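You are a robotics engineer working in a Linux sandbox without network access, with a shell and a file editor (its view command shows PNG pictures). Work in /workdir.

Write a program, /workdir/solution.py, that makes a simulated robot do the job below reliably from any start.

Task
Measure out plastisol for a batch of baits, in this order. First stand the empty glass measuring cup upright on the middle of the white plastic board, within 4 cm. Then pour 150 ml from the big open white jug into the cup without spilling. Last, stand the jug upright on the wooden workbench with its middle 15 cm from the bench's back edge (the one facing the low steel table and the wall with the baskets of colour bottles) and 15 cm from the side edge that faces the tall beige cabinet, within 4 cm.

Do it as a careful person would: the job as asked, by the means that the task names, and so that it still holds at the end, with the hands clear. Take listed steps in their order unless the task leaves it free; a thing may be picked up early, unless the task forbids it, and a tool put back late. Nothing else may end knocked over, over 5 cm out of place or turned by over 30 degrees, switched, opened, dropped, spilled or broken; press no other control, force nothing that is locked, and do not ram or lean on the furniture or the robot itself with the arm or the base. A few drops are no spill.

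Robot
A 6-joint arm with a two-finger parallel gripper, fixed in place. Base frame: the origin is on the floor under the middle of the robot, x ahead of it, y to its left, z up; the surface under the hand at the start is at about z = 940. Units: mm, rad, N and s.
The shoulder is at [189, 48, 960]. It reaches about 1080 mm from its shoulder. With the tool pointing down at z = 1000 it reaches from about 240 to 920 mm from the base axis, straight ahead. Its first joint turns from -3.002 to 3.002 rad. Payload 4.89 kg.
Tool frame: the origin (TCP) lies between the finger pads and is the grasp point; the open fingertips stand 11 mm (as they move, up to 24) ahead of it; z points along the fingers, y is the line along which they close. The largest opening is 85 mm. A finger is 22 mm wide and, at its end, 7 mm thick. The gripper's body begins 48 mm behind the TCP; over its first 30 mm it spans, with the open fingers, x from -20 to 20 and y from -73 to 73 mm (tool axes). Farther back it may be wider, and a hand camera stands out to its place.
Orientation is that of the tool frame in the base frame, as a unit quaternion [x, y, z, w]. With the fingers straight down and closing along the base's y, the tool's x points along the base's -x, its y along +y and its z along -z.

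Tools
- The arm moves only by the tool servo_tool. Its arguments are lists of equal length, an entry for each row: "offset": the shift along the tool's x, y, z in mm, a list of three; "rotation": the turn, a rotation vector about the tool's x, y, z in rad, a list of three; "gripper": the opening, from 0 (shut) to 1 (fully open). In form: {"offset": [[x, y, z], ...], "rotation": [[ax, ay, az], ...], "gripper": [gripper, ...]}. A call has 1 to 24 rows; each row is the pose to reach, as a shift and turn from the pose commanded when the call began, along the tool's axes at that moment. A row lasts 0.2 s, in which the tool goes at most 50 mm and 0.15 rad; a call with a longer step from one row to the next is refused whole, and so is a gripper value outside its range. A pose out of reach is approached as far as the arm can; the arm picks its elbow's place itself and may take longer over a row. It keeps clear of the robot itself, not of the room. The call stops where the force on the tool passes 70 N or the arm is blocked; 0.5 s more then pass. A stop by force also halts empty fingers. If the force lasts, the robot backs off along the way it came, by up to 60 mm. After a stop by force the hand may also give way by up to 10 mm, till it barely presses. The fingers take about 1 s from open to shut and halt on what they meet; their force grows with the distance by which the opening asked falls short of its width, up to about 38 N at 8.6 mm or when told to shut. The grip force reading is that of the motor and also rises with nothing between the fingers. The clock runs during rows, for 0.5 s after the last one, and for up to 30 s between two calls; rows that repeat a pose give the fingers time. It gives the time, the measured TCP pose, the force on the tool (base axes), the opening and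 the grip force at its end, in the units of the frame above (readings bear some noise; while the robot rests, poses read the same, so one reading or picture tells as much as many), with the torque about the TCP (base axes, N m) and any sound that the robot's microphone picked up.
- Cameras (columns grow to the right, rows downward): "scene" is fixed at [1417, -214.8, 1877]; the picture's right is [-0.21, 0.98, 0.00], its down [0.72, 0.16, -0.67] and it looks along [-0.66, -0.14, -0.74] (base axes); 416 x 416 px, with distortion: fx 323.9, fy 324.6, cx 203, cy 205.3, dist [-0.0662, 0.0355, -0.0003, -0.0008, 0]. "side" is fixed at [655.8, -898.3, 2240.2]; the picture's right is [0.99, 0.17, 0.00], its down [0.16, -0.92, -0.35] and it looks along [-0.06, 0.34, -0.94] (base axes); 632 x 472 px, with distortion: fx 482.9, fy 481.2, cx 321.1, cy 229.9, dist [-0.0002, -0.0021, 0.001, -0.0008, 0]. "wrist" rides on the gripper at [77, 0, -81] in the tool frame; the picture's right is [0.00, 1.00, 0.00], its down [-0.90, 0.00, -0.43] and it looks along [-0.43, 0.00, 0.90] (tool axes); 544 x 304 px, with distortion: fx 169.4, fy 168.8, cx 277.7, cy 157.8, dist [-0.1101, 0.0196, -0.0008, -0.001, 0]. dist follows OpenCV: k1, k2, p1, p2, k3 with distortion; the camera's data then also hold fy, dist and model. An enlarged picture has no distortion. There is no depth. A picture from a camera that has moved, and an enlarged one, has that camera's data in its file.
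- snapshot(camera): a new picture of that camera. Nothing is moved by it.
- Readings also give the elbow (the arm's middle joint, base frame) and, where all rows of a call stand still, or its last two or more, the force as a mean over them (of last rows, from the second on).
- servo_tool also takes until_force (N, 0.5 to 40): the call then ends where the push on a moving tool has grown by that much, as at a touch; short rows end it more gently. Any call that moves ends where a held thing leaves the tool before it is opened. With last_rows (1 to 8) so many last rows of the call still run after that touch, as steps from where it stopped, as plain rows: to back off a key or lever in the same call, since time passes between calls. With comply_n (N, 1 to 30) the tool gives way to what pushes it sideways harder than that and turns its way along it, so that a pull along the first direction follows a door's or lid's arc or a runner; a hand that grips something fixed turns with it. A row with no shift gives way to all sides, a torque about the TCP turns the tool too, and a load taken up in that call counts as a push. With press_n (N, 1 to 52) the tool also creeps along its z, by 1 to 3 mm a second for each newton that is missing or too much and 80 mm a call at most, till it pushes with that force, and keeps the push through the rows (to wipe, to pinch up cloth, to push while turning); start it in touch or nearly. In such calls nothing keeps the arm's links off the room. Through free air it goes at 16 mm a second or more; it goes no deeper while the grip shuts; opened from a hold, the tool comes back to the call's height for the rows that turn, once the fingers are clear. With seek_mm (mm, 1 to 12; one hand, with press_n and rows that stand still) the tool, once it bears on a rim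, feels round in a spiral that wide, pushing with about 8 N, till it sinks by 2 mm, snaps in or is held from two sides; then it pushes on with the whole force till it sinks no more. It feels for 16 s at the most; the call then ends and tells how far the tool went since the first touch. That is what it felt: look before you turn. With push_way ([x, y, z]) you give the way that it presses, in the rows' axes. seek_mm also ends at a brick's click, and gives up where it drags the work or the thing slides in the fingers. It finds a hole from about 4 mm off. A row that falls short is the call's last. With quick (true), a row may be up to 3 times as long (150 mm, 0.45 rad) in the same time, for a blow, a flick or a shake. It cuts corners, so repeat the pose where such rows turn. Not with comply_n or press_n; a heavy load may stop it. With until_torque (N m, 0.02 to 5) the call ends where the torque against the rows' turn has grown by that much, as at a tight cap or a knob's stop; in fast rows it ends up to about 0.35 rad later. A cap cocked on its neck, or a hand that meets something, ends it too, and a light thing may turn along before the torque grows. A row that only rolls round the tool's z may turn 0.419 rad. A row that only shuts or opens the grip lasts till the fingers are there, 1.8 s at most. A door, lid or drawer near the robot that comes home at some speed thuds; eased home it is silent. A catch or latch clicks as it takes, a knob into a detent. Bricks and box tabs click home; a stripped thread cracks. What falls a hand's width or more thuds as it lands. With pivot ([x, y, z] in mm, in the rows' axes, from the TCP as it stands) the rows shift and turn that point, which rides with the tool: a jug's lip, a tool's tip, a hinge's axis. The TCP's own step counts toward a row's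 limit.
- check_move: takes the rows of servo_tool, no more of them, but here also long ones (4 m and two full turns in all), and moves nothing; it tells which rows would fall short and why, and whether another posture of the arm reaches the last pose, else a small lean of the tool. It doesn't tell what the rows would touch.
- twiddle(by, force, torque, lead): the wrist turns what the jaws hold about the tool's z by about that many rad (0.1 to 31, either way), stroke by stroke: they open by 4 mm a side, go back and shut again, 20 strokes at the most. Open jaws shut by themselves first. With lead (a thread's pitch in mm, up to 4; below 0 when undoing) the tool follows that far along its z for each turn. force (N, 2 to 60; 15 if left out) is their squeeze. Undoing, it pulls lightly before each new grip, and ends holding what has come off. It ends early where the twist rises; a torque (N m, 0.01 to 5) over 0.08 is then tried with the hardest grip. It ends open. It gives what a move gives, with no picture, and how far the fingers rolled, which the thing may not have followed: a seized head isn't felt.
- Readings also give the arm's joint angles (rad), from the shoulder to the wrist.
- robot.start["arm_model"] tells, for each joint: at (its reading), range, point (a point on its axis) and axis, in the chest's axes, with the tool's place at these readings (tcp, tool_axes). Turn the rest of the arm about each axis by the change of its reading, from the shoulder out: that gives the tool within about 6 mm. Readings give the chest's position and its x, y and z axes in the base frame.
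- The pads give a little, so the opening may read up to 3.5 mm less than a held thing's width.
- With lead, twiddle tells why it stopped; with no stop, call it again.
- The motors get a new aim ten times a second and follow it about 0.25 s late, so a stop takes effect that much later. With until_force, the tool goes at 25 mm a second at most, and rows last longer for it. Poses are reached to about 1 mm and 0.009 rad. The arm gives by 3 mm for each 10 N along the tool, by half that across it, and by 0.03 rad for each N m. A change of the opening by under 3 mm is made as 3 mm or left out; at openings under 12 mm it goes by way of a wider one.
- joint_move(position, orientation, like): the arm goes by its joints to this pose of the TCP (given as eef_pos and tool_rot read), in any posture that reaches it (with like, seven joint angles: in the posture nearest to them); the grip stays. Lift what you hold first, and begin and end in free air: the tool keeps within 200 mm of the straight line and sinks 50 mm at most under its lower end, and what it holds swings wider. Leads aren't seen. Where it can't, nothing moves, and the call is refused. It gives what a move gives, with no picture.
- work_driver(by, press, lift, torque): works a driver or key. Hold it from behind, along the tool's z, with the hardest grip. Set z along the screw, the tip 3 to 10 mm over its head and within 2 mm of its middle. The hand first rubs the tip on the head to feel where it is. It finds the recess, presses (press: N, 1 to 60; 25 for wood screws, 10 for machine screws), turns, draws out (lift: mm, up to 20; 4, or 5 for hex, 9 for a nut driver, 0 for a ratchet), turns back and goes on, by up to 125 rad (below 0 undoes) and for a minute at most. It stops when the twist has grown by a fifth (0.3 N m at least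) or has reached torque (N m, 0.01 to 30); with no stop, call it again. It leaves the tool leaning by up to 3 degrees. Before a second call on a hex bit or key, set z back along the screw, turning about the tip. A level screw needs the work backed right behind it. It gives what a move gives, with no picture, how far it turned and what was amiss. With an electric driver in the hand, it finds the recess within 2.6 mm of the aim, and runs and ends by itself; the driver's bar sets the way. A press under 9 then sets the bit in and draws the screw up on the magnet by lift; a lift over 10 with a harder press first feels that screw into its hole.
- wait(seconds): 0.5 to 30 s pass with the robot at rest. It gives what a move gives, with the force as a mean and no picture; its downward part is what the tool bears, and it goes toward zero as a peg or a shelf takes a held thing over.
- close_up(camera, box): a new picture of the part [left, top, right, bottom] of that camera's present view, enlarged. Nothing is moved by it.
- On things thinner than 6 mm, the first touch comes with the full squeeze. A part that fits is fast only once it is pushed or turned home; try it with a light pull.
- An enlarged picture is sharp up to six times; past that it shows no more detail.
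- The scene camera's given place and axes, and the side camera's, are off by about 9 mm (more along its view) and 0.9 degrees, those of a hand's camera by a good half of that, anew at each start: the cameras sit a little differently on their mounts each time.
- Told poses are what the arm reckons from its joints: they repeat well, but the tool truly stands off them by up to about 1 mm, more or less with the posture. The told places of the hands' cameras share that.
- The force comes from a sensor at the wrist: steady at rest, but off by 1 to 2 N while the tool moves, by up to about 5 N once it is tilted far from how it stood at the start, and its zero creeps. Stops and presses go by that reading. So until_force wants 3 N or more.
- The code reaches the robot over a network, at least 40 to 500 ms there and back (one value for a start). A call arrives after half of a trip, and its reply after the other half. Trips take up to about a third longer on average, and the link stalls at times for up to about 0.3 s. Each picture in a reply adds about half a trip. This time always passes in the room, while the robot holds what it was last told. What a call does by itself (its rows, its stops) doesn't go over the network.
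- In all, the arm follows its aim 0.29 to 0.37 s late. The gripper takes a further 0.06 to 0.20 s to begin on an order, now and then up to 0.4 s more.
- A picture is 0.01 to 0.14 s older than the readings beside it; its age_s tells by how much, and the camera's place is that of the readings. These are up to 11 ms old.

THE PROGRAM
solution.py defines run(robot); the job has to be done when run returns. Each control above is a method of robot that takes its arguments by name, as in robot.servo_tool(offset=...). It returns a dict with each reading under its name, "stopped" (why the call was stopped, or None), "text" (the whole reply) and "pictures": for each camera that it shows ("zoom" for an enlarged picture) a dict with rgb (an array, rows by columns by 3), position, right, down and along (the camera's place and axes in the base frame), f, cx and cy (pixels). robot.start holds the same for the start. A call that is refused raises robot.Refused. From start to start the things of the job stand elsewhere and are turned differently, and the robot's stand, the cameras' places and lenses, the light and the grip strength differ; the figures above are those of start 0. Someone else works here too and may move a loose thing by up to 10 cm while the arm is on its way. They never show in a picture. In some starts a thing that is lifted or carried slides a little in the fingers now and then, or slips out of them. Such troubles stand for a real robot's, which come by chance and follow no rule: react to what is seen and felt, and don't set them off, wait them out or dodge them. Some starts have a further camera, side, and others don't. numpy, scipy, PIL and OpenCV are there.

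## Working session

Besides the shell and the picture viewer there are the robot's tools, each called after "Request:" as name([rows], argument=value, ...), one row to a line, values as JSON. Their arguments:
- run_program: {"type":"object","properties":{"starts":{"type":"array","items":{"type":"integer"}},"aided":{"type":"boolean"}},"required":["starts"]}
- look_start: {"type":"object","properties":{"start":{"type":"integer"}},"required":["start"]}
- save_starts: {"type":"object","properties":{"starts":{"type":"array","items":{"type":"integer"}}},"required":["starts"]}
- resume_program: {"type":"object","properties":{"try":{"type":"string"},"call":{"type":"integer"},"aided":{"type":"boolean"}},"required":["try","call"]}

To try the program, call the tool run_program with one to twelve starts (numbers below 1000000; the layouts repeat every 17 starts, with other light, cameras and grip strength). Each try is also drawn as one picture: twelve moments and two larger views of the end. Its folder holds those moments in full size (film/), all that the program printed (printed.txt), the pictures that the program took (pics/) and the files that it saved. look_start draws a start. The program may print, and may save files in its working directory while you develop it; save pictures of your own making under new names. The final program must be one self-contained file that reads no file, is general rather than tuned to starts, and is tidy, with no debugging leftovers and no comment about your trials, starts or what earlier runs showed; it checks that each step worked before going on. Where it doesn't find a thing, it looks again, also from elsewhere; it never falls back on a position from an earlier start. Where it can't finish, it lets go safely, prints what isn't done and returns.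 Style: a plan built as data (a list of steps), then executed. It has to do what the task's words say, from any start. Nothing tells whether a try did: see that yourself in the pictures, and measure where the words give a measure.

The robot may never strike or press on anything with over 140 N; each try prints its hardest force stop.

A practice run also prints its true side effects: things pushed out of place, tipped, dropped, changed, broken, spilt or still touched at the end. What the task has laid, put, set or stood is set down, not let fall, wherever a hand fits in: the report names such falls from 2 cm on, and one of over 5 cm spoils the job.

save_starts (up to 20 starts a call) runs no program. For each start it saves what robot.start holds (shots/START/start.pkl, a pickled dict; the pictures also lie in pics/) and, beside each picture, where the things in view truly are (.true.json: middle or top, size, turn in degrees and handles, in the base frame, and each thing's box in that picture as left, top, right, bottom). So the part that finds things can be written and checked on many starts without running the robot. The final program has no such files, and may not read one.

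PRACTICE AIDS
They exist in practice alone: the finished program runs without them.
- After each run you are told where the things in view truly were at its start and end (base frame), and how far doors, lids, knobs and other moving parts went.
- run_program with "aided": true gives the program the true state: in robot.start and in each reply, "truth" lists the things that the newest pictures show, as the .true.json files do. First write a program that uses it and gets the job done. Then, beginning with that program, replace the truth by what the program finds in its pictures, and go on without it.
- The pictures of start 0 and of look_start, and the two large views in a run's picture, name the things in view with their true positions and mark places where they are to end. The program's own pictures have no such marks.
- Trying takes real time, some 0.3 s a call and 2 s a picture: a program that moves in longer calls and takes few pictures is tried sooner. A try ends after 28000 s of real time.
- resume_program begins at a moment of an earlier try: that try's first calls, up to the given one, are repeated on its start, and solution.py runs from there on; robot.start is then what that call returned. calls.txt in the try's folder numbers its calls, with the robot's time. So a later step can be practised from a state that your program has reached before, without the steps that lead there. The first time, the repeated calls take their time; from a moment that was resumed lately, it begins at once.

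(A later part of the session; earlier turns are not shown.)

```bash
cd /workdir && cat src/40_views.py src/50_finding.py src/60_gauge.py
```

```text
# ---------------------------------------------------------------- pictures

SHADE_FLOOR = 12


class View:
    """A picture and the place of its camera; mend is a rigid move that corrects that place."""

    def __init__(self, picture, mend=np.eye(4), tool=None, opening=None):
        self.picture, self.tool, self.opening = picture, tool, opening
        self.rgb = np.asarray(picture["rgb"], np.float32)
        self.height, self.width = self.rgb.shape[:2]
        axes = np.column_stack([picture[name] for name in ("right", "down", "along")])
        self.camera = mend @ pose(picture["position"], axes)
        self.eye = self.camera[:3, 3]
        self.focal = np.array([picture["f"], picture.get("fy") or picture["f"]])
        self.centre = np.array([picture["cx"], picture["cy"]])
        self.lens = np.zeros(5) if picture.get("dist") is None else np.asarray(picture["dist"], float)

    def project(self, points):
        x, y, z = np.moveaxis(apply(inverse(self.camera), points), -1, 0)
        x, y = np.clip([x, y] / np.maximum(z, 1), -9, 9)
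        k1, k2, p1, p2, k3 = self.lens
        r2 = np.minimum(x * x + y * y, 5)
        scale = 1 + r2 * (k1 + r2 * (k2 + r2 * k3))
        bent = np.stack([x * scale + 2 * p1 * x * y + p2 * (r2 + 2 * x * x),
                         y * scale + 2 * p2 * x * y + p1 * (r2 + 2 * y * y)], -1)
        return self.centre + self.focal * bent

    def pixel(self, point):
        """The size of a pixel at the point, in mm."""
        return np.linalg.norm(point - self.eye, axis=-1) / self.focal[0]

    def sample(self, image, points):
        """The values of an image of this view at points in the room; NaN outside the picture."""
        u, v = np.moveaxis(self.project(points), -1, 0)
        return ndimage.map_coordinates(image, [v, u], order=1, cval=np.nan)

    def shade(self, mix, blur):
        """A mix of the logarithms of red, green and blue, smoothed; NaN where the fingers are."""
        image = ndimage.gaussian_filter(np.log(self.rgb + SHADE_FLOOR) @ np.asarray(mix, np.float32), blur)
        if self.tool is not None:
            half, tip = self.opening / 2, 25 - self.opening / 7
            pad = [(half - 1, tip), (half + 9, tip), (half - 1, tip - 45), (half + 17, tip - 45)]
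            links = [(half, tip - 40), (half + 28, tip - 36), (74, -62), (0, -72)]
            for part, side in product((pad, links), (1, -1)):
                corners = apply(self.tool, [(x, side * y, z) for x in (-13, 13) for y, z in part])
                cv2.fillConvexPoly(image, cv2.convexHull(np.int32(self.project(corners).round())), np.nan)
        return image


class Eyes:
    """Takes pictures, with the hand camera's place corrected by what the survey found."""

    def __init__(self, robot, hand):
        self.robot, self.hand = robot, hand
        self.mount = np.eye(4)
        self.first_tool = hand.tool

    def from_hand(self, picture, tool):
        return View(picture, tool @ self.mount @ inverse(tool), tool, self.hand.opening)

    def snapshot(self):
        return self.from_hand(self.robot.snapshot(camera="wrist")["pictures"]["wrist"], self.hand.tool)

    def close_up(self, camera, point, radius):
        """An enlarged picture of all that is within radius of the point."""
        moved = self.hand.tool @ inverse(self.first_tool) if camera == "wrist" else np.eye(4)
        whole = View(self.robot.start["pictures"][camera], moved)
        across = facing(point, point - whole.eye, whole.camera[:3, 0])
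        pixels = whole.project(apply(across, ring(radius, 0, 12)))
        low, high = np.clip([pixels.min(0), pixels.max(0)], 0, [whole.width, whole.height]).astype(int)
        if (high - low).min() < 10:
            raise Trouble(f"the {camera} camera does not see that place")
        picture = self.robot.close_up(camera=camera, box=[*low.tolist(), *high.tolist()])["pictures"]["zoom"]
        return self.from_hand(picture, self.hand.tool) if camera == "wrist" else View(picture)


# ---------------------------------------------------------------- finding things in pictures

GREY, RED, BLUE, WOODY, TINT = (1 / 3, 1 / 3, 1 / 3), (1, 0, 0), (0, 0, 1), (1, 0, -1), (-2, 1, 1)
BENCH_HEIGHT = 940.0


def grid(centre, reach, step):
    """Points (rows, columns, 3) on the level plane round the centre."""
    steps = np.arange(-int(reach / step), int(reach / step) + 1) * step
    return np.asarray(centre, float) + steps[:, None] * X + steps[:, None, None] * Y


def mount_error(views, middle):
    """The rigid move of the hand camera on the tool that makes its views of the bench agree."""
    step = 2.0
    plane = grid(middle, 450, step)
    plans, seen, wooden = [], [], []
    for view in views:
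        fine, coarse = (view.sample(view.shade(GREY, blur), plane) for blur in (0.7, 3.0))
        plans.append(np.uint8(128 + 127 * np.tanh(np.nan_to_num(fine - coarse) / 0.08)))
        seen.append(ndimage.minimum_filter(np.isfinite(fine), 21))
        wooden.append(ndimage.minimum_filter(view.sample(view.shade(WOODY, 0.7), plane) > 0.25, 17))
    eyes, rays, tools, flat = [], [], [], []
    for a, b in combinations(range(len(views)), 2):
        here = cv2.goodFeaturesToTrack(plans[a], 600, 0.003, 6, mask=np.uint8(seen[a] & seen[b]), blockSize=9)
        if here is None:
            continue
        there = cv2.calcOpticalFlowPyrLK(plans[a], plans[b], here, None, winSize=(17, 17), maxLevel=2)[0]
        alike = [np.corrcoef(*(cv2.getRectSubPix(plans[k], (17, 17), spot[0].clip(0, len(plane) - 1)).ravel()
                               + np.eye(289)[0] for k, spot in ((a, p), (b, q))))[0, 1] > 0.8
                 for p, q in zip(here, there)]
        for p, q in zip(here[alike, 0], there[alike, 0]):
            ends = [plane[0, 0] + step * np.r_[spot, 0] for spot in (p, q)]
            tools.append([views[k].tool for k in (a, b)])
            eyes.append([apply(inverse(views[k].tool), views[k].eye) for k in (a, b)])
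            rays.append([unit(end - views[k].eye) @ views[k].tool[:3, :3] for k, end in zip((a, b), ends)])
            flat.append(wooden[a][int(p[1]), int(p[0])])
    if len(flat) < 40:
        raise Trouble("the views of the bench have too little in common")
    eyes, rays, tools = np.array(eyes), np.array(rays), np.array(tools)

    def mount(v):
        return pose(eyes[0, 0]) @ twist(3 * v[:3], 0.006 * v[3:]) @ pose(-eyes[0, 0])

    def misses(v):
        starts = np.einsum("nkij,nkj->kni", tools[..., :3, :3], apply(mount(v), eyes))
        starts += tools[..., :3, 3].swapaxes(0, 1)
        ways = np.einsum("nkij,nkj->kni", tools[..., :3, :3], rays @ mount(v)[:3, :3].T)
        hits = starts + ways * (middle[2] - starts[..., 2:]) / ways[..., 2:]
        apart = ((starts[0] - starts[1]) * unit(np.cross(*ways))).sum(1)
        return np.r_[apart, (hits[0] - hits[1])[flat, :2].ravel(), 0.5 * v]

    v = np.zeros(6)
    for scale in (4.0, 0.8):
        v = optimize.least_squares(misses, v, loss="cauchy", f_scale=scale).x
    return mount(v)


def best_pose(score, guess, stages):
    """Searches round a standing pose, in stages of (reach, step, turn, turn step) in mm and degrees.

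    score(spots, yaw) rates many places at once. Returns the best pose and its rating.
    """
    spot, yaw = guess[:3, 3], yaw_of(guess)
    for reach, step, swing, swing_step in stages:
        spots = grid(spot, reach, step).reshape(-1, 1, 3)
        yaws = yaw + np.arange(-swing, swing + 0.01, swing_step) * DEG
        ratings = np.array([score(spots, angle) for angle in yaws])
        row, column = np.unravel_index(np.argmax(ratings), ratings.shape)
        spot, yaw = spots[column, 0], yaws[row]
    return standing(spot, yaw), ratings.max()


def agreement(differences, scale):
    """From -1 to 1, how far the differences in each row are all well above 0. Unseen ones count 0."""
    return np.tanh(np.nan_to_num(differences) / scale).mean(-1)


def edge_score(views, mix, blur, points, outward, scale):
    """Rates places by how much higher the shade is just inside an outline than just outside."""
    images = [view.shade(mix, blur) for view in views]

    def score(spots, yaw):
        inner, outer = (spots + apply(turn(Z, yaw), points + side * outward) for side in (-1, 1))
        return np.mean([agreement(view.sample(image, inner) - view.sample(image, outer), scale)
                        for view, image in zip(views, images)], 0)
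    return score


def spot_bench(views, middle):
    """The corner of the wooden top that is nearest to the robot."""
    along = np.arange(10, 560, 20)[:, None]
    edge = best_pose(edge_score(views, RED, 1.5, along * X, 10 * Y, 0.9), pose(middle), [(400, 10, 8, 2)])[0]
    spots = apply(edge, np.arange(-800, 300, 4)[:, None, None] * X)
    spots = spots[np.abs(spots[:, 0, 0] - middle[0]) < 420]
    sides = edge_score(views, np.add(RED, WOODY), 1.5, -along * Y, -10 * X, 1.2)(spots, yaw_of(edge))
    corner = standing(spots[np.argmax(sides), 0], yaw_of(edge))
    points, outward = np.vstack([along * X, -along * Y]), np.repeat([Y, -X], len(along), 0)
    return best_pose(edge_score(views, RED, 0.9, points, 3.5 * outward, 1.0), corner,
                     [(27, 3, 3, 0.75), (4.5, 1.5, 1, 0.25)])


def spot_board(views, guess, reach):
    """The board, by its white field between the grey handles."""
    x, y = BOARD_FIELD / 2
    share = np.linspace(-0.9, 0.9, 10)[:, None]
    points = np.vstack([share * x * X + y * Y, share * x * X - y * Y,
                        share * y * Y * 0.8 + x * X, share * y * Y * 0.8 - x * X])
    outward = np.repeat([Y, -Y, X, -X], len(share), 0)
    rough = best_pose(edge_score(views, BLUE, 2.0, points, 14 * outward, 0.5), guess,
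                      [(reach, 15, 90, 10), (15, 4, 6, 2)])[0]
    return best_pose(edge_score(views, BLUE, 1.0, points, 6 * outward, 0.5), rough, [(12, 1.5, 4, 1)])


def rim_radius(angles):
    return CUP_RIM + 14.5 * np.maximum(1 - np.abs(wrap(angles)) / (36 * DEG), 0) ** 2


def spot_cup(views, guess, stages):
    """The cup from above, by its dark rim, which thins out at the spout."""
    angles = np.arange(-177, 180, 6) * DEG
    spout = np.abs(angles) < 16 * DEG
    shades = {}

    def score(spots, yaw):
        width = 5.5 if len(spots) < 2000 else 8.0
        ratings = []
        for view in views:
            if (view, width) not in shades:
                shades[view, width] = view.shade(GREY, 0.27 * width / view.pixel(apply(guess, CUP_HEIGHT * Z)))
            inner, on, outer = (view.sample(shades[view, width], spots + CUP_RIM_HEIGHT * Z
                                            + (rim_radius(angles) + side)[:, None] * heading(angles + yaw))
                                for side in (-width, 0, width))
            ridge = np.minimum(inner, outer) - on
            ratings.append(agreement(ridge[:, ~spout], 0.6))
        return np.mean(ratings, 0)
    return best_pose(score, guess, stages)


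def jug_outline(eye, spots, count):
    """Where the outline of a jug at each spot lies on its skin, and the directions out of it."""
    outward = ring(1, 0, count)
    heights = np.r_[8, np.arange(170, 230, 6), JUG_HEIGHT]
    radii = np.interp(heights, *JUG_PROFILE.T)
    spread = (((spots - eye) * outward).sum(-1)[..., None] + radii) / (eye[2] - spots[..., 2:] - heights)
    widest = spread.argmax(-1)
    return spots + radii[widest, None] * outward + heights[widest, None] * Z, outward


def spot_jug_body(views, guess, reach):
    """The jug from above, by its white outline."""
    def stage(start, width, stages):
        images = [view.shade(BLUE, 0.4 * width / view.pixel(apply(guess, 190 * Z))) for view in views]

        def score(spots, yaw):
            ratings = []
            for view, image in zip(views, images):
                points, outward = jug_outline(view.eye, spots, 48)
                ratings.append(agreement(view.sample(image, points - width * outward)
                                         - view.sample(image, points + width * outward), 0.6))
            return np.mean(ratings, 0)
        return best_pose(score, start, stages)

    return stage(stage(guess, 9, [(reach, 7, 0, 1)])[0], 3, [(8, 1.5, 0, 1), (1.2, 0.3, 0, 1)])


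def crossing(view, image, points, across):
    """How sharply the image changes across the points, either way."""
    return np.abs(view.sample(image, points - across) - view.sample(image, points + across))


def spot_jug_mouth(view, body, reach):
    """The jug as placed by the ring of its mouth; it differs from the body's place if the jug leans."""
    image = view.shade(GREY, 0.5 / view.pixel(apply(body, JUG_HEIGHT * Z)))
    outward = ring(1, 0, 60)

    def score(spots, yaw):
        return np.mean([agreement(crossing(view, image, spots + JUG_HEIGHT * Z + radius * outward,
                                           0.7 * outward), 0.03) for radius in (17, 18, 19, 20)], 0)
    return best_pose(score, body, [(reach, 1, 0, 1), (1, 0.3, 0, 1)])


def spot_jug_handle(view, jug):
    """Turns the jug's pose to where two straight edges run outward over its shoulder."""
    image = view.shade(GREY, 0.8 / view.pixel(apply(jug, JUG_HEIGHT * Z)))
    radii = np.linspace(27, 55, 12)
    spine = -radii[:, None] * X + np.interp(radii, [38, 47, 53, 60], [258, 252, 240, 220])[:, None] * Z

    def score(spots, yaw):
        middle, aside = spots + apply(turn(Z, yaw), spine), heading(yaw + np.pi / 2)
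        sides = [agreement(crossing(view, image, middle + side * aside, 1.3 * aside), 0.12)
                 for side in (-8.3, 8.3)]
        return np.sqrt(sides[0] * sides[1])
    rough = best_pose(score, jug, [(1.5, 1.5, 180, 1.5)])[0]
    found, rating = best_pose(score, rough, [(0.8, 0.4, 2, 0.5)])
    return standing(jug[:3, 3], bearing(jug[:3, 3] - apply(found, -48 * X))), rating


def spot_hold(view):
    """How far the jug in the hand has sagged and dropped, by its outline beyond the fingers."""
    images = [view.shade(mix, 0.7) for mix in (GREY, WOODY)]
    slides = list(product(np.arange(-12, 21) * DEG, range(-9, 37, 3)))
    ratings = []
    for slide in slides:
        jug = view.tool @ inverse(sagged(*slide))
        points, outward = jug_outline(apply(inverse(jug), view.eye), np.zeros(3), 120)
        at_foot, near = points[:, 2] < 50, (outward[:, 0] < -0.1) & (points[:, 2] < 230)
        points = apply(jug, points)
        across = 1.5 * view.pixel(points)[:, None] * outward @ jug[:3, :3].T
        edges = np.tanh(sum(crossing(view, image, points, across) for image in images) / 0.2)
        ratings.append(np.mean([np.nansum(edges[part]) / (np.isfinite(edges[part]).sum() + 2)
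                                for part in (near & at_foot, near & ~at_foot)]))
    return slides[np.argmax(ratings)], max(ratings)


# ---------------------------------------------------------------- reading the level in the cup

def inner_radius(level):
    return 40.8 + 0.085 * level


def millilitres(level):
    low, high = inner_radius(0), inner_radius(level)
    return np.pi * level * (low * low + low * high + high * high) / 3000


def outline_fits(view, cup, reach):
    """How well the cup's outline fits a slanting view, for each shift in pixels within reach (mm)."""
    foot, pixel = cup[:3, 3], view.pixel(cup[:3, 3])
    front = bearing(view.eye - foot)
    angles = front + np.linspace(-110, 110, 80) * DEG
    heights = np.linspace(10, 95, 22)[:, None]
    curves = [(rim_radius(angles - yaw_of(cup)) + side)[:, None] * heading(angles) + CUP_RIM_HEIGHT * Z
              for side in (2.3, -1.2)]
    curves += [(inner_radius(heights) + 3.2) * heading(front + side * np.pi / 2) + heights * Z
               for side in (-1, 1)]
    curves += [42.5 * heading(front + np.linspace(-75, 75, 40) * DEG)]
    slopes = np.stack(np.gradient(view.shade(GREY, 0.8 / pixel))[::-1], -1) / pixel
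    slopes /= np.sqrt((slopes ** 2).sum(-1, keepdims=True) + 0.08 ** 2)
    reach = int(reach / pixel)
    slopes = np.pad(np.float32(slopes), [(reach, reach), (reach, reach), (0, 0)])
    fit = 0
    for curve, weight in zip(curves, (1, 1, 0.6, 0.6, 1)):
        pixels = view.project(foot + curve).clip(0, [view.width - 1, view.height - 1])
        normals = unit(np.gradient(view.project(foot + curve), axis=0)[:, ::-1] * [1, -1])
        fit += weight * np.abs(sum(slopes[v:v + 2 * reach + 1, u:u + 2 * reach + 1] @ np.float32(normal)
                                   for (u, v), normal in zip(np.int32(pixels.round()), normals))) / len(curve)
    return fit


class Gauge:
    """Reads how high the liquid's blue-green tint has risen on the cup's far wall since a first picture."""

    STEP, PUDDLE, WHITE = 0.25, 4.0, np.log(255 + SHADE_FLOOR)
    LEVELS = np.arange(-8, 52, STEP)
    AMOUNTS = millilitres(LEVELS)

    def __init__(self, view, cup, amount):
        fits = outline_fits(view, cup, 45)
        offset = np.array(np.unravel_index(np.argmax(fits), fits.shape))[::-1] - len(fits) // 2
        floor, levels = apply(cup, CUP_FLOOR * Z), self.LEVELS[:, None, None]
        angles = bearing(floor - view.eye) + np.linspace(-60, 60, 96) * DEG
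        pixels = view.project(floor + inner_radius(levels) * heading(angles) + levels * Z) + offset
        self.pixels = np.moveaxis(pixels, -1, 0)[::-1]
        self.grey, self.tint = self.wall(view)
        self.was_dry = (self.AMOUNTS > amount) | (amount < millilitres(self.PUDDLE))

    def wall(self, view):
        """Brightness and tint, by level and direction."""
        return [ndimage.map_coordinates(view.shade(mix, 0.7), self.pixels, order=1, mode="nearest")
                for mix in (GREY, TINT)]

    def read(self, view):
        """For each of AMOUNTS, how much worse than the best it fits the picture."""
        grey, tint = self.wall(view)
        dark = np.minimum(grey, self.grey) < np.percentile(self.grey, 70) - 0.6
        red = np.minimum(tint, self.tint) < np.percentile(self.tint, 70) - 0.3
        glaring = grey - self.grey > np.minimum(0.3, 0.6 * (self.WHITE - self.grey) + 0.02)
        change = np.ma.masked_array(np.where(glaring, 0.14, tint - self.tint), dark | red)
        change = np.ma.median(change, 1).filled(0)
        seen = self.was_dry * (1 - (dark | red).mean(1))
        contrast = ndimage.median_filter(change * (seen > 0.3), 25).max().clip(0.07, 0.2)
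        fits = self.STEP * np.cumsum(seen * (np.clip(change / contrast, 0, 1) - 0.5))
        # A puddle does not reach the wall.
        fits = np.where(self.LEVELS < self.PUDDLE, np.maximum.accumulate(fits), fits)
        return fits.max() - fits


class Flow:
    """Many guesses at the amount in the cup and the flow, weeded out by pictures and weighings."""

    COUNT = 20000
    FADING_TIME = 4.2
    NEWTONS_PER_ML = 0.0101

    def __init__(self, amount):
        self.random = np.random.default_rng(0)
        self.amounts, self.weighed = np.full((2, self.COUNT), float(amount))
        self.rates = np.zeros(self.COUNT)

    @property
    def amount(self):
        return np.median(self.amounts)

    @property
    def rate(self):
        return np.median(self.rates)

    def some(self, share):
        return self.random.random(self.COUNT) < share

    def scatter(self, size):
        return self.random.normal(0, size, self.COUNT)

    def may_start(self, chance):
        gushes = self.some(chance) * self.random.triangular(2, 8, 65, self.COUNT)
        self.rates = np.where(self.rates > 0, self.rates, gushes)

    def swell(self):
        self.rates += (self.rates > 0) * self.some(0.9) * self.random.uniform(0, 14, self.COUNT)
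        self.may_start(0.1)

    def run(self, seconds):
        seconds = max(seconds, 0.01)
        self.may_start(0.02 * seconds)
        fading = np.exp(self.scatter(0.17 * np.sqrt(seconds)) - seconds / self.FADING_TIME)
        self.amounts += self.rates * (1 + fading) / 2 * (seconds + self.scatter(0.08))
        self.rates *= fading * ~self.some(seconds * np.where(self.rates < 5, 0.3, 0.02))

    def may_splash(self, most):
        self.amounts += self.some(0.6) * self.random.uniform(0, most, self.COUNT)

    def break_off(self):
        self.amounts += self.rates * self.scatter(0.25) + self.scatter(3)

    def seconds_until(self, amount):
        share = (amount - self.amounts) / (self.FADING_TIME * self.rates + 0.01)
        return -self.FADING_TIME * np.log(max(1 - np.median(share), 0.01))

    def keep(self, odds):
        kept = np.searchsorted(np.cumsum(odds) / odds.sum(), (np.arange(self.COUNT) + 0.5) / self.COUNT)
        self.amounts, self.rates, self.weighed = self.amounts[kept], self.rates[kept], self.weighed[kept]

    def see(self, misfits):
        doubt = self.some(0.03) * self.scatter(25)
        self.amounts, self.weighed = np.maximum([self.amounts + doubt, self.weighed + doubt], 0)
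        self.keep(0.002 + np.exp(-4 * np.interp(self.amounts, Gauge.AMOUNTS, misfits)))

    def weigh(self, loss, noise):
        misses = (self.NEWTONS_PER_ML * (self.amounts - self.weighed) - loss) / noise
        self.keep((1 + misses ** 2 / 5) ** -3)
        self.weighed = self.amounts.copy()
```

```bash
cd /workdir && cat src/70_job.py
```

```text
# ---------------------------------------------------------------- what is known, and looking

TARGET_ML, TOLERANCE_ML = 150.0, 20.0
JUG_PLACE = np.array([150.0, -150.0, 0.0])
WORK_AREA = np.array([450.0, -450.0, BENCH_HEIGHT])
SURVEY_POSES = [facing([280, -430, 1370], -Z, -X), facing([400, -380, 1370], -Z, Y),
                facing([540, -330, 1370], [0.45, 0, -1], X)]
SURVEY_SHIFTS = [(0, 0, 0), (40, -70, 0), (20, 80, 20)]


class Job:
    """The robot and what it has found. The bench's frame lies at its back corner by the cabinet."""

    def __init__(self, robot):
        self.hand = Hand(robot)
        self.eyes = Eyes(robot, self.hand)
        self.watcher = View(robot.start["pictures"]["scene"]).eye
        self.bench = self.board = self.cup = self.jug = self.cup_sight = None
        self.held = self.hold = self.jug_weight = self.way_down = None
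        self.sag = self.amount = self.dry_tilt = 0.0
        self.surveys = 0
        self.jug_on_board = self.poured = self.checked = False

    def space(self, low=False, without=None, load=(), opening=None):
        """The room to move in. Unless low, it leaves out a hand's width over the whole bench."""
        opening = self.hand.opening if opening is None else opening
        x, y, top = WORK_AREA + [-300, 300, 0] if self.bench is None else self.bench[:3, 3]
        clutter = JUG_HEIGHT + 12 if self.jug is None else BOARD_THICKNESS if low else 85
        bench, cabinet = ([x, y - 1200, 0], [x + 1800, y, top + clutter]), ([x - 2000, y - 800, 0], [x - 470, y, 2500])
        shapes = {"cup": [(0, 62, CUP_HEIGHT), (-70, 20, CUP_HEIGHT - 8)],
                  "jug": [(0, 76, 200), (0, 58, 232), (-40, 25, 268), (0, 22, JUG_HEIGHT)]}
        posts = []
        for name, parts in shapes.items():
            thing = getattr(self, name)
            for along, radius, height in parts if thing is not None and name != without else []:
                x, y, z = apply(thing, [along, 0, height])
                posts.append((x, y, radius, z))
        return Space([bench, cabinet], posts, opening, load)

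    def carrying(self, name, hold):
        balls = CUP_BALLS if name == "cup" else JUG_BALLS
        return self.space(True, name, load_of(balls, hold), 20)

    def bearing_of_watcher(self):
        return bearing(self.watcher - self.board[:3, 3])

    def from_board(self, point):
        """How far the point is from the board, seen from above."""
        return np.linalg.norm(np.maximum(np.abs(apply(inverse(self.board), point))[:2] - BOARD_SIZE / 2, 0))

    def grounded(self, thing):
        """The pose in which the thing stands on what is below it."""
        ground = self.bench if self.from_board(thing[:3, 3]) else self.board
        return standing(np.r_[thing[:2, 3], ground[2, 3]], yaw_of(thing))


def survey(job):
    """Looks over the bench from three places, corrects the hand camera's mount and finds the things."""
    hand, eyes = job.hand, job.eyes
    aside = pose(SURVEY_SHIFTS[job.surveys % len(SURVEY_SHIFTS)])
    job.surveys += 1
    if job.surveys == 1:
        # Up from the things on the bench and away from the robot's own head.
        way = SURVEY_POSES[1][:3, 3] - hand.tool[:3, 3]
        hand.move(pose(way * [0.6, 0.2, 0.7]) @ hand.tool)
    views = []
    for place in SURVEY_POSES:
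        hand.travel(aside @ place, job.space())
        views.append(eyes.snapshot())
    bench = job.bench
    if bench is None:
        eyes.mount = mount_error(views, WORK_AREA) @ eyes.mount
        views = [eyes.from_hand(view.picture, view.tool) for view in views]
        bench = sure(spot_bench(views, WORK_AREA), 0.08, "bench")
    job.board = sure(spot_board(views, bench @ pose([450, -250, BOARD_THICKNESS]), 330), 0.42, "board")
    middle = bench @ pose([280, -250, 0])
    job.jug = sure(spot_jug_body(views, middle, 330), 0.28, "jug")
    job.bench = bench
    job.cup = job.grounded(spot_cup(views, middle, [(330, 5, 0, 1), (6, 2, 180, 20)])[0])


def sure(finding, least, name):
    place, rating = finding
    if not rating >= least:
        raise Trouble(f"the {name} is not to be seen")
    return place


def look_down(job, point, height, aside=0.0):
    """Brings the hand camera over the point, with the point clear of the fingers in its picture."""
    inward = unit((SHOULDER - point) * [1, 1, 0])
    poses, costs = [], []
    for nearer in (0, 60, 120, 200):
        eye = point + height * Z + nearer * inward + aside * np.cross(Z, inward)
        for yaw in np.arange(0, 360, 20) * DEG:
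            for dip in (24 * DEG, 14 * DEG, 4 * DEG):
                camera = facing(eye, point - eye, heading(yaw)) @ turn(Y, -dip)
                poses.append(camera @ inverse(CAMERA_ON_TOOL))
                costs.append(nearer / 25 + 3 * abs(dip - 18 * DEG))
    space = job.space()
    q = joints_for(np.array(poses), 1)
    costs = np.where(space.room(q) > 20, costs + np.abs(q - job.hand.joints).max(1), np.inf)
    job.hand.travel(poses[np.argmin(costs)], space)


def sight_cup(job, view):
    board, rating = spot_board([view], job.board, 120)
    if rating > 0.45:
        job.board = board
    rough = job.grounded(spot_cup([view], job.cup, [(130, 3, 0, 1)])[0])
    near = job.eyes.close_up("wrist", apply(rough, CUP_HEIGHT * Z), 110)
    cup, rating = spot_cup([near], rough, [(14, 2, 180, 10), (2, 0.7, 8, 2), (0.6, 0.3, 2, 1)])
    return cup if rating > 0.5 else None


def sight_jug(job, view):
    rough = job.grounded(spot_jug_body([view], job.jug, 130)[0])
    near = job.eyes.close_up("wrist", apply(rough, 220 * Z), 95)
    body, rating = spot_jug_body([near], rough, 21)
    mouth, mouth_rating = spot_jug_mouth(near, body, 20)
    leans = mouth_rating > 0.6 and gap(body, mouth)[0] > 5
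    job.jug_on_board = job.from_board(body[:3, 3]) < JUG_RADIUS + (15 if leans else -15)
    jug, handle_rating = spot_jug_handle(near, mouth if job.jug_on_board else body)
    return jug if rating > 0.35 and handle_rating > 0.25 else None


def find(job, name):
    """Measures the thing's place from right above it, from other sides too if need be."""
    sight, height = {"cup": (sight_cup, CUP_HEIGHT), "jug": (sight_jug, 215)}[name]
    for aside in (0, 0, 70, -70):
        expected = getattr(job, name)
        look_down(job, apply(expected, height * Z), 258, aside)
        found = sight(job, job.eyes.snapshot())
        if found is not None:
            setattr(job, name, found)
            if gap(found, expected)[0] < 30:
                return
    setattr(job, name, None)
    raise Trouble(f"the {name} is not where it was")


def confirm(job, name):
    """Checks, just before the fingers go in, that the thing has not been moved."""
    views, expected = [job.eyes.snapshot()], getattr(job, name)
    findings = [spot_cup(views, expected, [(reach, 3, 0, 1), (3, 1, 0, 1)]) if name == "cup"
                else spot_jug_body(views, expected, reach) for reach in (0, 110)]
    found = max(findings, key=lambda finding: finding[1])[0]
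    if gap(found, expected)[0] > (20 if name == "jug" and job.jug_on_board else 8):
        raise Trouble(f"the {name} has been moved")


def sight_from_afar(job):
    return outline_fits(job.eyes.close_up("scene", apply(job.cup, 55 * Z), 200), job.cup, 130)


def check_cup(job):
    """Measures where the cup stands on the board, and notes where the fixed camera sees it."""
    find(job, "cup")
    job.cup_sight = sight_from_afar(job)


def check_hold(job):
    """Looks how the jug sits in the fingers. Returns how far it has slid towards their tips."""
    if job.hand.opening < 8:
        raise Trouble("the jug has left the fingers")
    (sag, drop), rating = spot_hold(job.eyes.snapshot())
    if rating < 0.48:
        return 0.0
    job.sag, job.hold = sag, sagged(sag)
    return drop


# ---------------------------------------------------------------- moving standing things

def plan_move(job, name, holds, places, rise, approach, opening):
    """The first hold and place that the arm can serve with room to spare, and the way between."""
    thing = getattr(job, name)
    bare = job.space(True, name, opening=opening)
    for margins, group in product([(15, 8, 3), (-4,)], holds):
        failures = Counter()
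        for margin, place, (number, hold) in product(margins, places, enumerate(group)):
            if failures[number] < 3 and all(bare.allows([end @ hold, end @ hold @ back(approach)], 1, margin)
                                            for end in (thing, place)):
                height = max(thing[2, 3] + rise, place[2, 3] + rise - BOARD_THICKNESS)
                start, goal = (raised(end @ hold, height - end[2, 3]) for end in (thing, place))
                way = job.carrying(name, hold).route(start, goal, 1, inverse(hold)[:3, 3])
                if way:
                    return hold, place, [start] + way
                failures[number] += 1
    raise Trouble(f"the arm finds no way to carry the {name}")


def take(job, name, hold, widths):
    """Shuts the fingers on the thing and checks that they hold the part that was meant."""
    job.checked = False
    job.hand.grip(0)
    if not widths[0] < job.hand.opening < widths[1]:
        raise Trouble(f"the fingers missed the {name}")
    job.held, job.hold = name, hold


def lift(job, goal, unloaded):
    """Lifts the held thing and returns its weight."""
    job.hand.move(goal, mm=8)
    weight = job.hand.weigh() - unloaded
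    if weight < 1.5 or job.hand.opening < 2:
        raise Trouble(f"the {job.held} did not come up with the hand")
    return weight


def release(job):
    job.hand.reopen()
    job.held = job.hold = job.way_down = None


def shift(job, name, holds, places, rise, approach, opening, widths):
    """Picks a standing thing up from above and stands it at one of the places."""
    hand = job.hand
    hold, place, way = plan_move(job, name, holds, places, rise, approach, opening)
    hand.grip(opening)
    hand.travel(getattr(job, name) @ hold @ back(approach), job.space())
    unloaded = hand.weigh()
    confirm(job, name)
    if hand.move(getattr(job, name) @ hold, mm=5, touch=12):
        raise Trouble(f"the fingers met the {name} on their way in")
    take(job, name, hold, widths)
    lift(job, way[0], unloaded)
    hand.sweep(way[1:], 1, pace=0.6)
    if not hand.move(raised(place @ hold, -14), mm=4, touch=7):
        raise Trouble(f"the {name} found no ground")
    release(job)
    setattr(job, name, place)
    hand.move(hand.tool @ back(approach - max(0, hand.tool[2, 3] - (place @ hold)[2, 3])), mm=12)


def place_cup(job):
    """Stands the cup on the board, turned so that its handle doesn't hide the level from the camera."""
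    job.cup_sight = None
    find(job, "cup")
    turns = sorted(np.arange(-165, 181, 15) * DEG, key=abs)
    places = [standing(job.board[:3, 3], job.bearing_of_watcher() + angle) @ pose(-CUP_MIDDLE) for angle in turns]
    shift(job, "cup", RIM_HOLDS, places, rise=45, approach=85, opening=38, widths=(2.5, 11))


def shift_jug(job, places):
    """Moves the standing jug by its neck, low over the bench."""
    shift(job, "jug", NECK_HOLDS, places, rise=30, approach=60, opening=62, widths=(28, 46))


# ---------------------------------------------------------------- the jug's way to the cup and back

LEVEL, TAKE_OFF, LANDING = 89 * DEG, 26 * DEG, 40 * DEG
WayDown = namedtuple("WayDown", "legs place tilt")


def pouring_line(job):
    """The direction and roll to pour with that leave the fixed camera the freest view of the cup."""
    space = Space(job.space(True).boxes, [], 20)

    def hiding(option):
        aside, roll = option[0] - job.bearing_of_watcher(), option[1]
        return abs(np.cos(aside)) + 0.32 * (roll * np.sin(aside) > 0)

    for azimuth, roll in sorted(product(np.arange(105, 230, 5) * DEG, (18 * DEG, -18 * DEG)), key=hiding):
        poses = [pouring(job.cup, azimuth, tilt * DEG, share * roll, HANDLE_HOLD)
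                 for tilt in range(92, 132, 6) for share in (1, 0.2)]
        if space.allows(poses, -1, 12):
            return azimuth, roll
    raise Trouble("the cup is out of reach for pouring")


def ways_to_cup(job, sag, origin):
    """Yields swings that tilt the jug level, their wrist bends and the way on to over the cup."""
    hold = sagged(sag)
    space = job.carrying("jug", hold)
    tilts = np.r_[np.arange(0, LEVEL + sag - DEG, 3 * DEG), LEVEL + sag]
    flips = [1 if tilt + HANDLE_LEAN < np.pi / 2 else -1 for tilt in tilts]
    over = pouring(job.cup, pouring_line(job)[0], LEVEL + 4 * DEG, 0, hold)
    lowest = np.min(apply(over @ inverse(hold), JUG_BALLS[:, :3])[:, 2] - JUG_BALLS[:, 3])
    over = raised(over, job.cup[2, 3] + CUP_HEIGHT + 42 - lowest)
    places = [apply(job.bench, [x, y, z]) for x in range(100, 400, 20) for y in range(-240, -90, 20)
              for z in (300, 315, 335, 360, 400)]
    places.sort(key=lambda place: 0.6 * np.linalg.norm(place - origin) + 0.5 * place[2]
                + np.linalg.norm(place - over[:3, 3]))
    tried = 0
    for place in places:
        swing = swinging(place, tilts)
        if space.allows(swing, flips, 20):
            way = space.route(swing[-1], over, -1, rise=40, margin=25, detours=30)
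            if way:
                yield swing, flips, way
            tried += 1
            if tried == 12:
                return


def plan_fetch(job, jug):
    """The jug's way from where it stands to over the cup, if it needs no great turn.

    It is given as poses that rock the jug forward on its foot, and legs of (poses, wrist bends).
    """
    rocking = [rocked(jug, tilt) @ HANDLE_HOLD for tilt in np.linspace(0, TAKE_OFF, 9)]
    lifted = raised(rocking[-1], 30)
    entry = [jug @ HANDLE_ENTRY @ back(100), jug @ HANDLE_ENTRY]
    if job.space(True, "jug", opening=32).allows(entry + rocking + [lifted], 1):
        for swing, flips, way in ways_to_cup(job, 0, lifted[:3, 3]):
            distance, angle = gap(lifted, swing[14])
            start = [lifted] + line(lifted, swing[14], 10, 0.05)
            if distance < 170 and angle < 32 * DEG and job.carrying("jug", HANDLE_HOLD).allows(start, 1):
                return rocking, [(start + swing[15:], [1] * len(start) + flips[15:]), (way, [-1] * len(way))]
    return None


def ready_places(job):
    """Yields places, clear of the board and of the jug's last place, to take the jug up from."""
    for x, y in product(range(210, 80, -20), (-120, -90, -210, -240)):
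        spot = apply(job.bench, [x, y, 0])
        if job.from_board(spot) > JUG_RADIUS + 8 and np.linalg.norm(spot - apply(job.bench, JUG_PLACE)) > 62:
            yield standing(spot, yaw_of(swinging(spot + 20 * X, [LANDING])[0] @ inverse(HANDLE_HOLD)))


def fetch_jug(job):
    """Takes the jug by its handle and brings it, lying level, over the cup."""
    hand = job.hand
    find(job, "jug")
    plan = None if job.jug_on_board else plan_fetch(job, job.jug)
    if not plan:
        place = next((place for place in ready_places(job) if plan_fetch(job, place)), None)
        if place is None:
            raise Trouble("the arm finds no way to take the jug to the cup")
        shift_jug(job, [place])
        find(job, "jug")
        plan = None if job.jug_on_board else plan_fetch(job, job.jug)
    if not plan:
        raise Trouble("the jug does not stand ready")
    rocking, legs = plan
    hand.grip(32)
    hand.travel(job.jug @ HANDLE_ENTRY @ back(100), job.space())
    unloaded = hand.weigh()
    confirm(job, "jug")
    if hand.move(job.jug @ HANDLE_ENTRY, mm=5, touch=12):
        raise Trouble("the fingers met the jug on their way in")
    hand.move(rocking[0], mm=2)
    take(job, "jug", HANDLE_HOLD, (13, 21))
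    hand.follow(rocking[1:])
    job.sag = 0.0
    job.way_down = WayDown([(poses[::-1], flips[::-1]) for poses, flips in legs[::-1]], job.jug, TAKE_OFF)
    job.jug_weight = lift(job, legs[0][0][0], unloaded)
    if check_hold(job) > 16:
        raise Trouble("the jug has slid in the fingers")
    for leg in legs:
        hand.sweep(*leg)
        check_hold(job)


def plan_return(job, spot):
    """The way from over the cup down to a spot on the bench."""
    space, bare = job.carrying("jug", job.hold), job.space(True, "jug", opening=32)
    last = int((LANDING + job.sag) / (3 * DEG)) + 3
    for swing, flips, way in ways_to_cup(job, job.sag, spot + JUG_HEIGHT * Z):
        places = [standing(spot, yaw * DEG) for yaw in range(0, 360, 15)]
        places.sort(key=lambda place: farness(swing[last], rocked(place, LANDING) @ job.hold))
        for place in places:
            rocking = [rocked(place, tilt) @ job.hold for tilt in np.linspace(LANDING, 0, 9)]
            if bare.allows(rocking + [rocking[-1] @ back(100)], 1, 15):
                descent = space.route(swing[last], raised(rocking[0], 28), 1, detours=0)
                if descent:
                    return WayDown([(way[::-1] + swing[-1:], [-1] * (len(way) + 1)),
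                                    (swing[last:][::-1] + descent, flips[last:][::-1] + [1] * len(descent))],
                                   place, LANDING)
    raise Trouble("the arm finds no way to take the jug to its place")


def set_jug_down(job):
    """Joins the way down where it is nearest, lands the jug on the edge of its foot and rocks it upright."""
    hand = job.hand
    legs, place, tilt = job.way_down
    _, first_leg, first = min((farness(hand.tool, P), n, k) for n, leg in enumerate(legs) for k, P in enumerate(leg[0]))
    for poses, flips in legs[first_leg:]:
        hand.sweep(poses[first:], flips[first:])
        first = 0
    check_hold(job)
    landed = rocked(place, tilt) @ job.hold
    hand.move(raised(landed, 26), mm=15)
    if not hand.move(raised(landed, -20), mm=5, touch=4):
        raise Trouble("the jug found no ground")
    early, job.way_down = hand.tool[2, 3] - landed[2, 3], None
    hand.follow([raised(rocked(place, share * tilt) @ job.hold, share * early)
                 for share in np.linspace(1, 0, 13)[1:] ** 1.3])
    release(job)
    job.jug = place
    clear = hand.tool @ inverse(HANDLE_HOLD) @ HANDLE_ENTRY
    hand.follow(line(hand.tool, clear, 3, 1) + line(clear, clear @ back(100), 12, 1))


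def place_jug(job):
    spot = apply(job.bench, JUG_PLACE)
    if job.held:
        job.way_down = plan_return(job, spot)
        job.hand.move(job.way_down.legs[0][0][0], mm=30, rad=0.1)
        set_jug_down(job)
    else:
        find(job, "jug")
        shift_jug(job, [standing(spot, yaw_of(job.jug) + angle) for angle in (0, 0.6, -0.6)])
```

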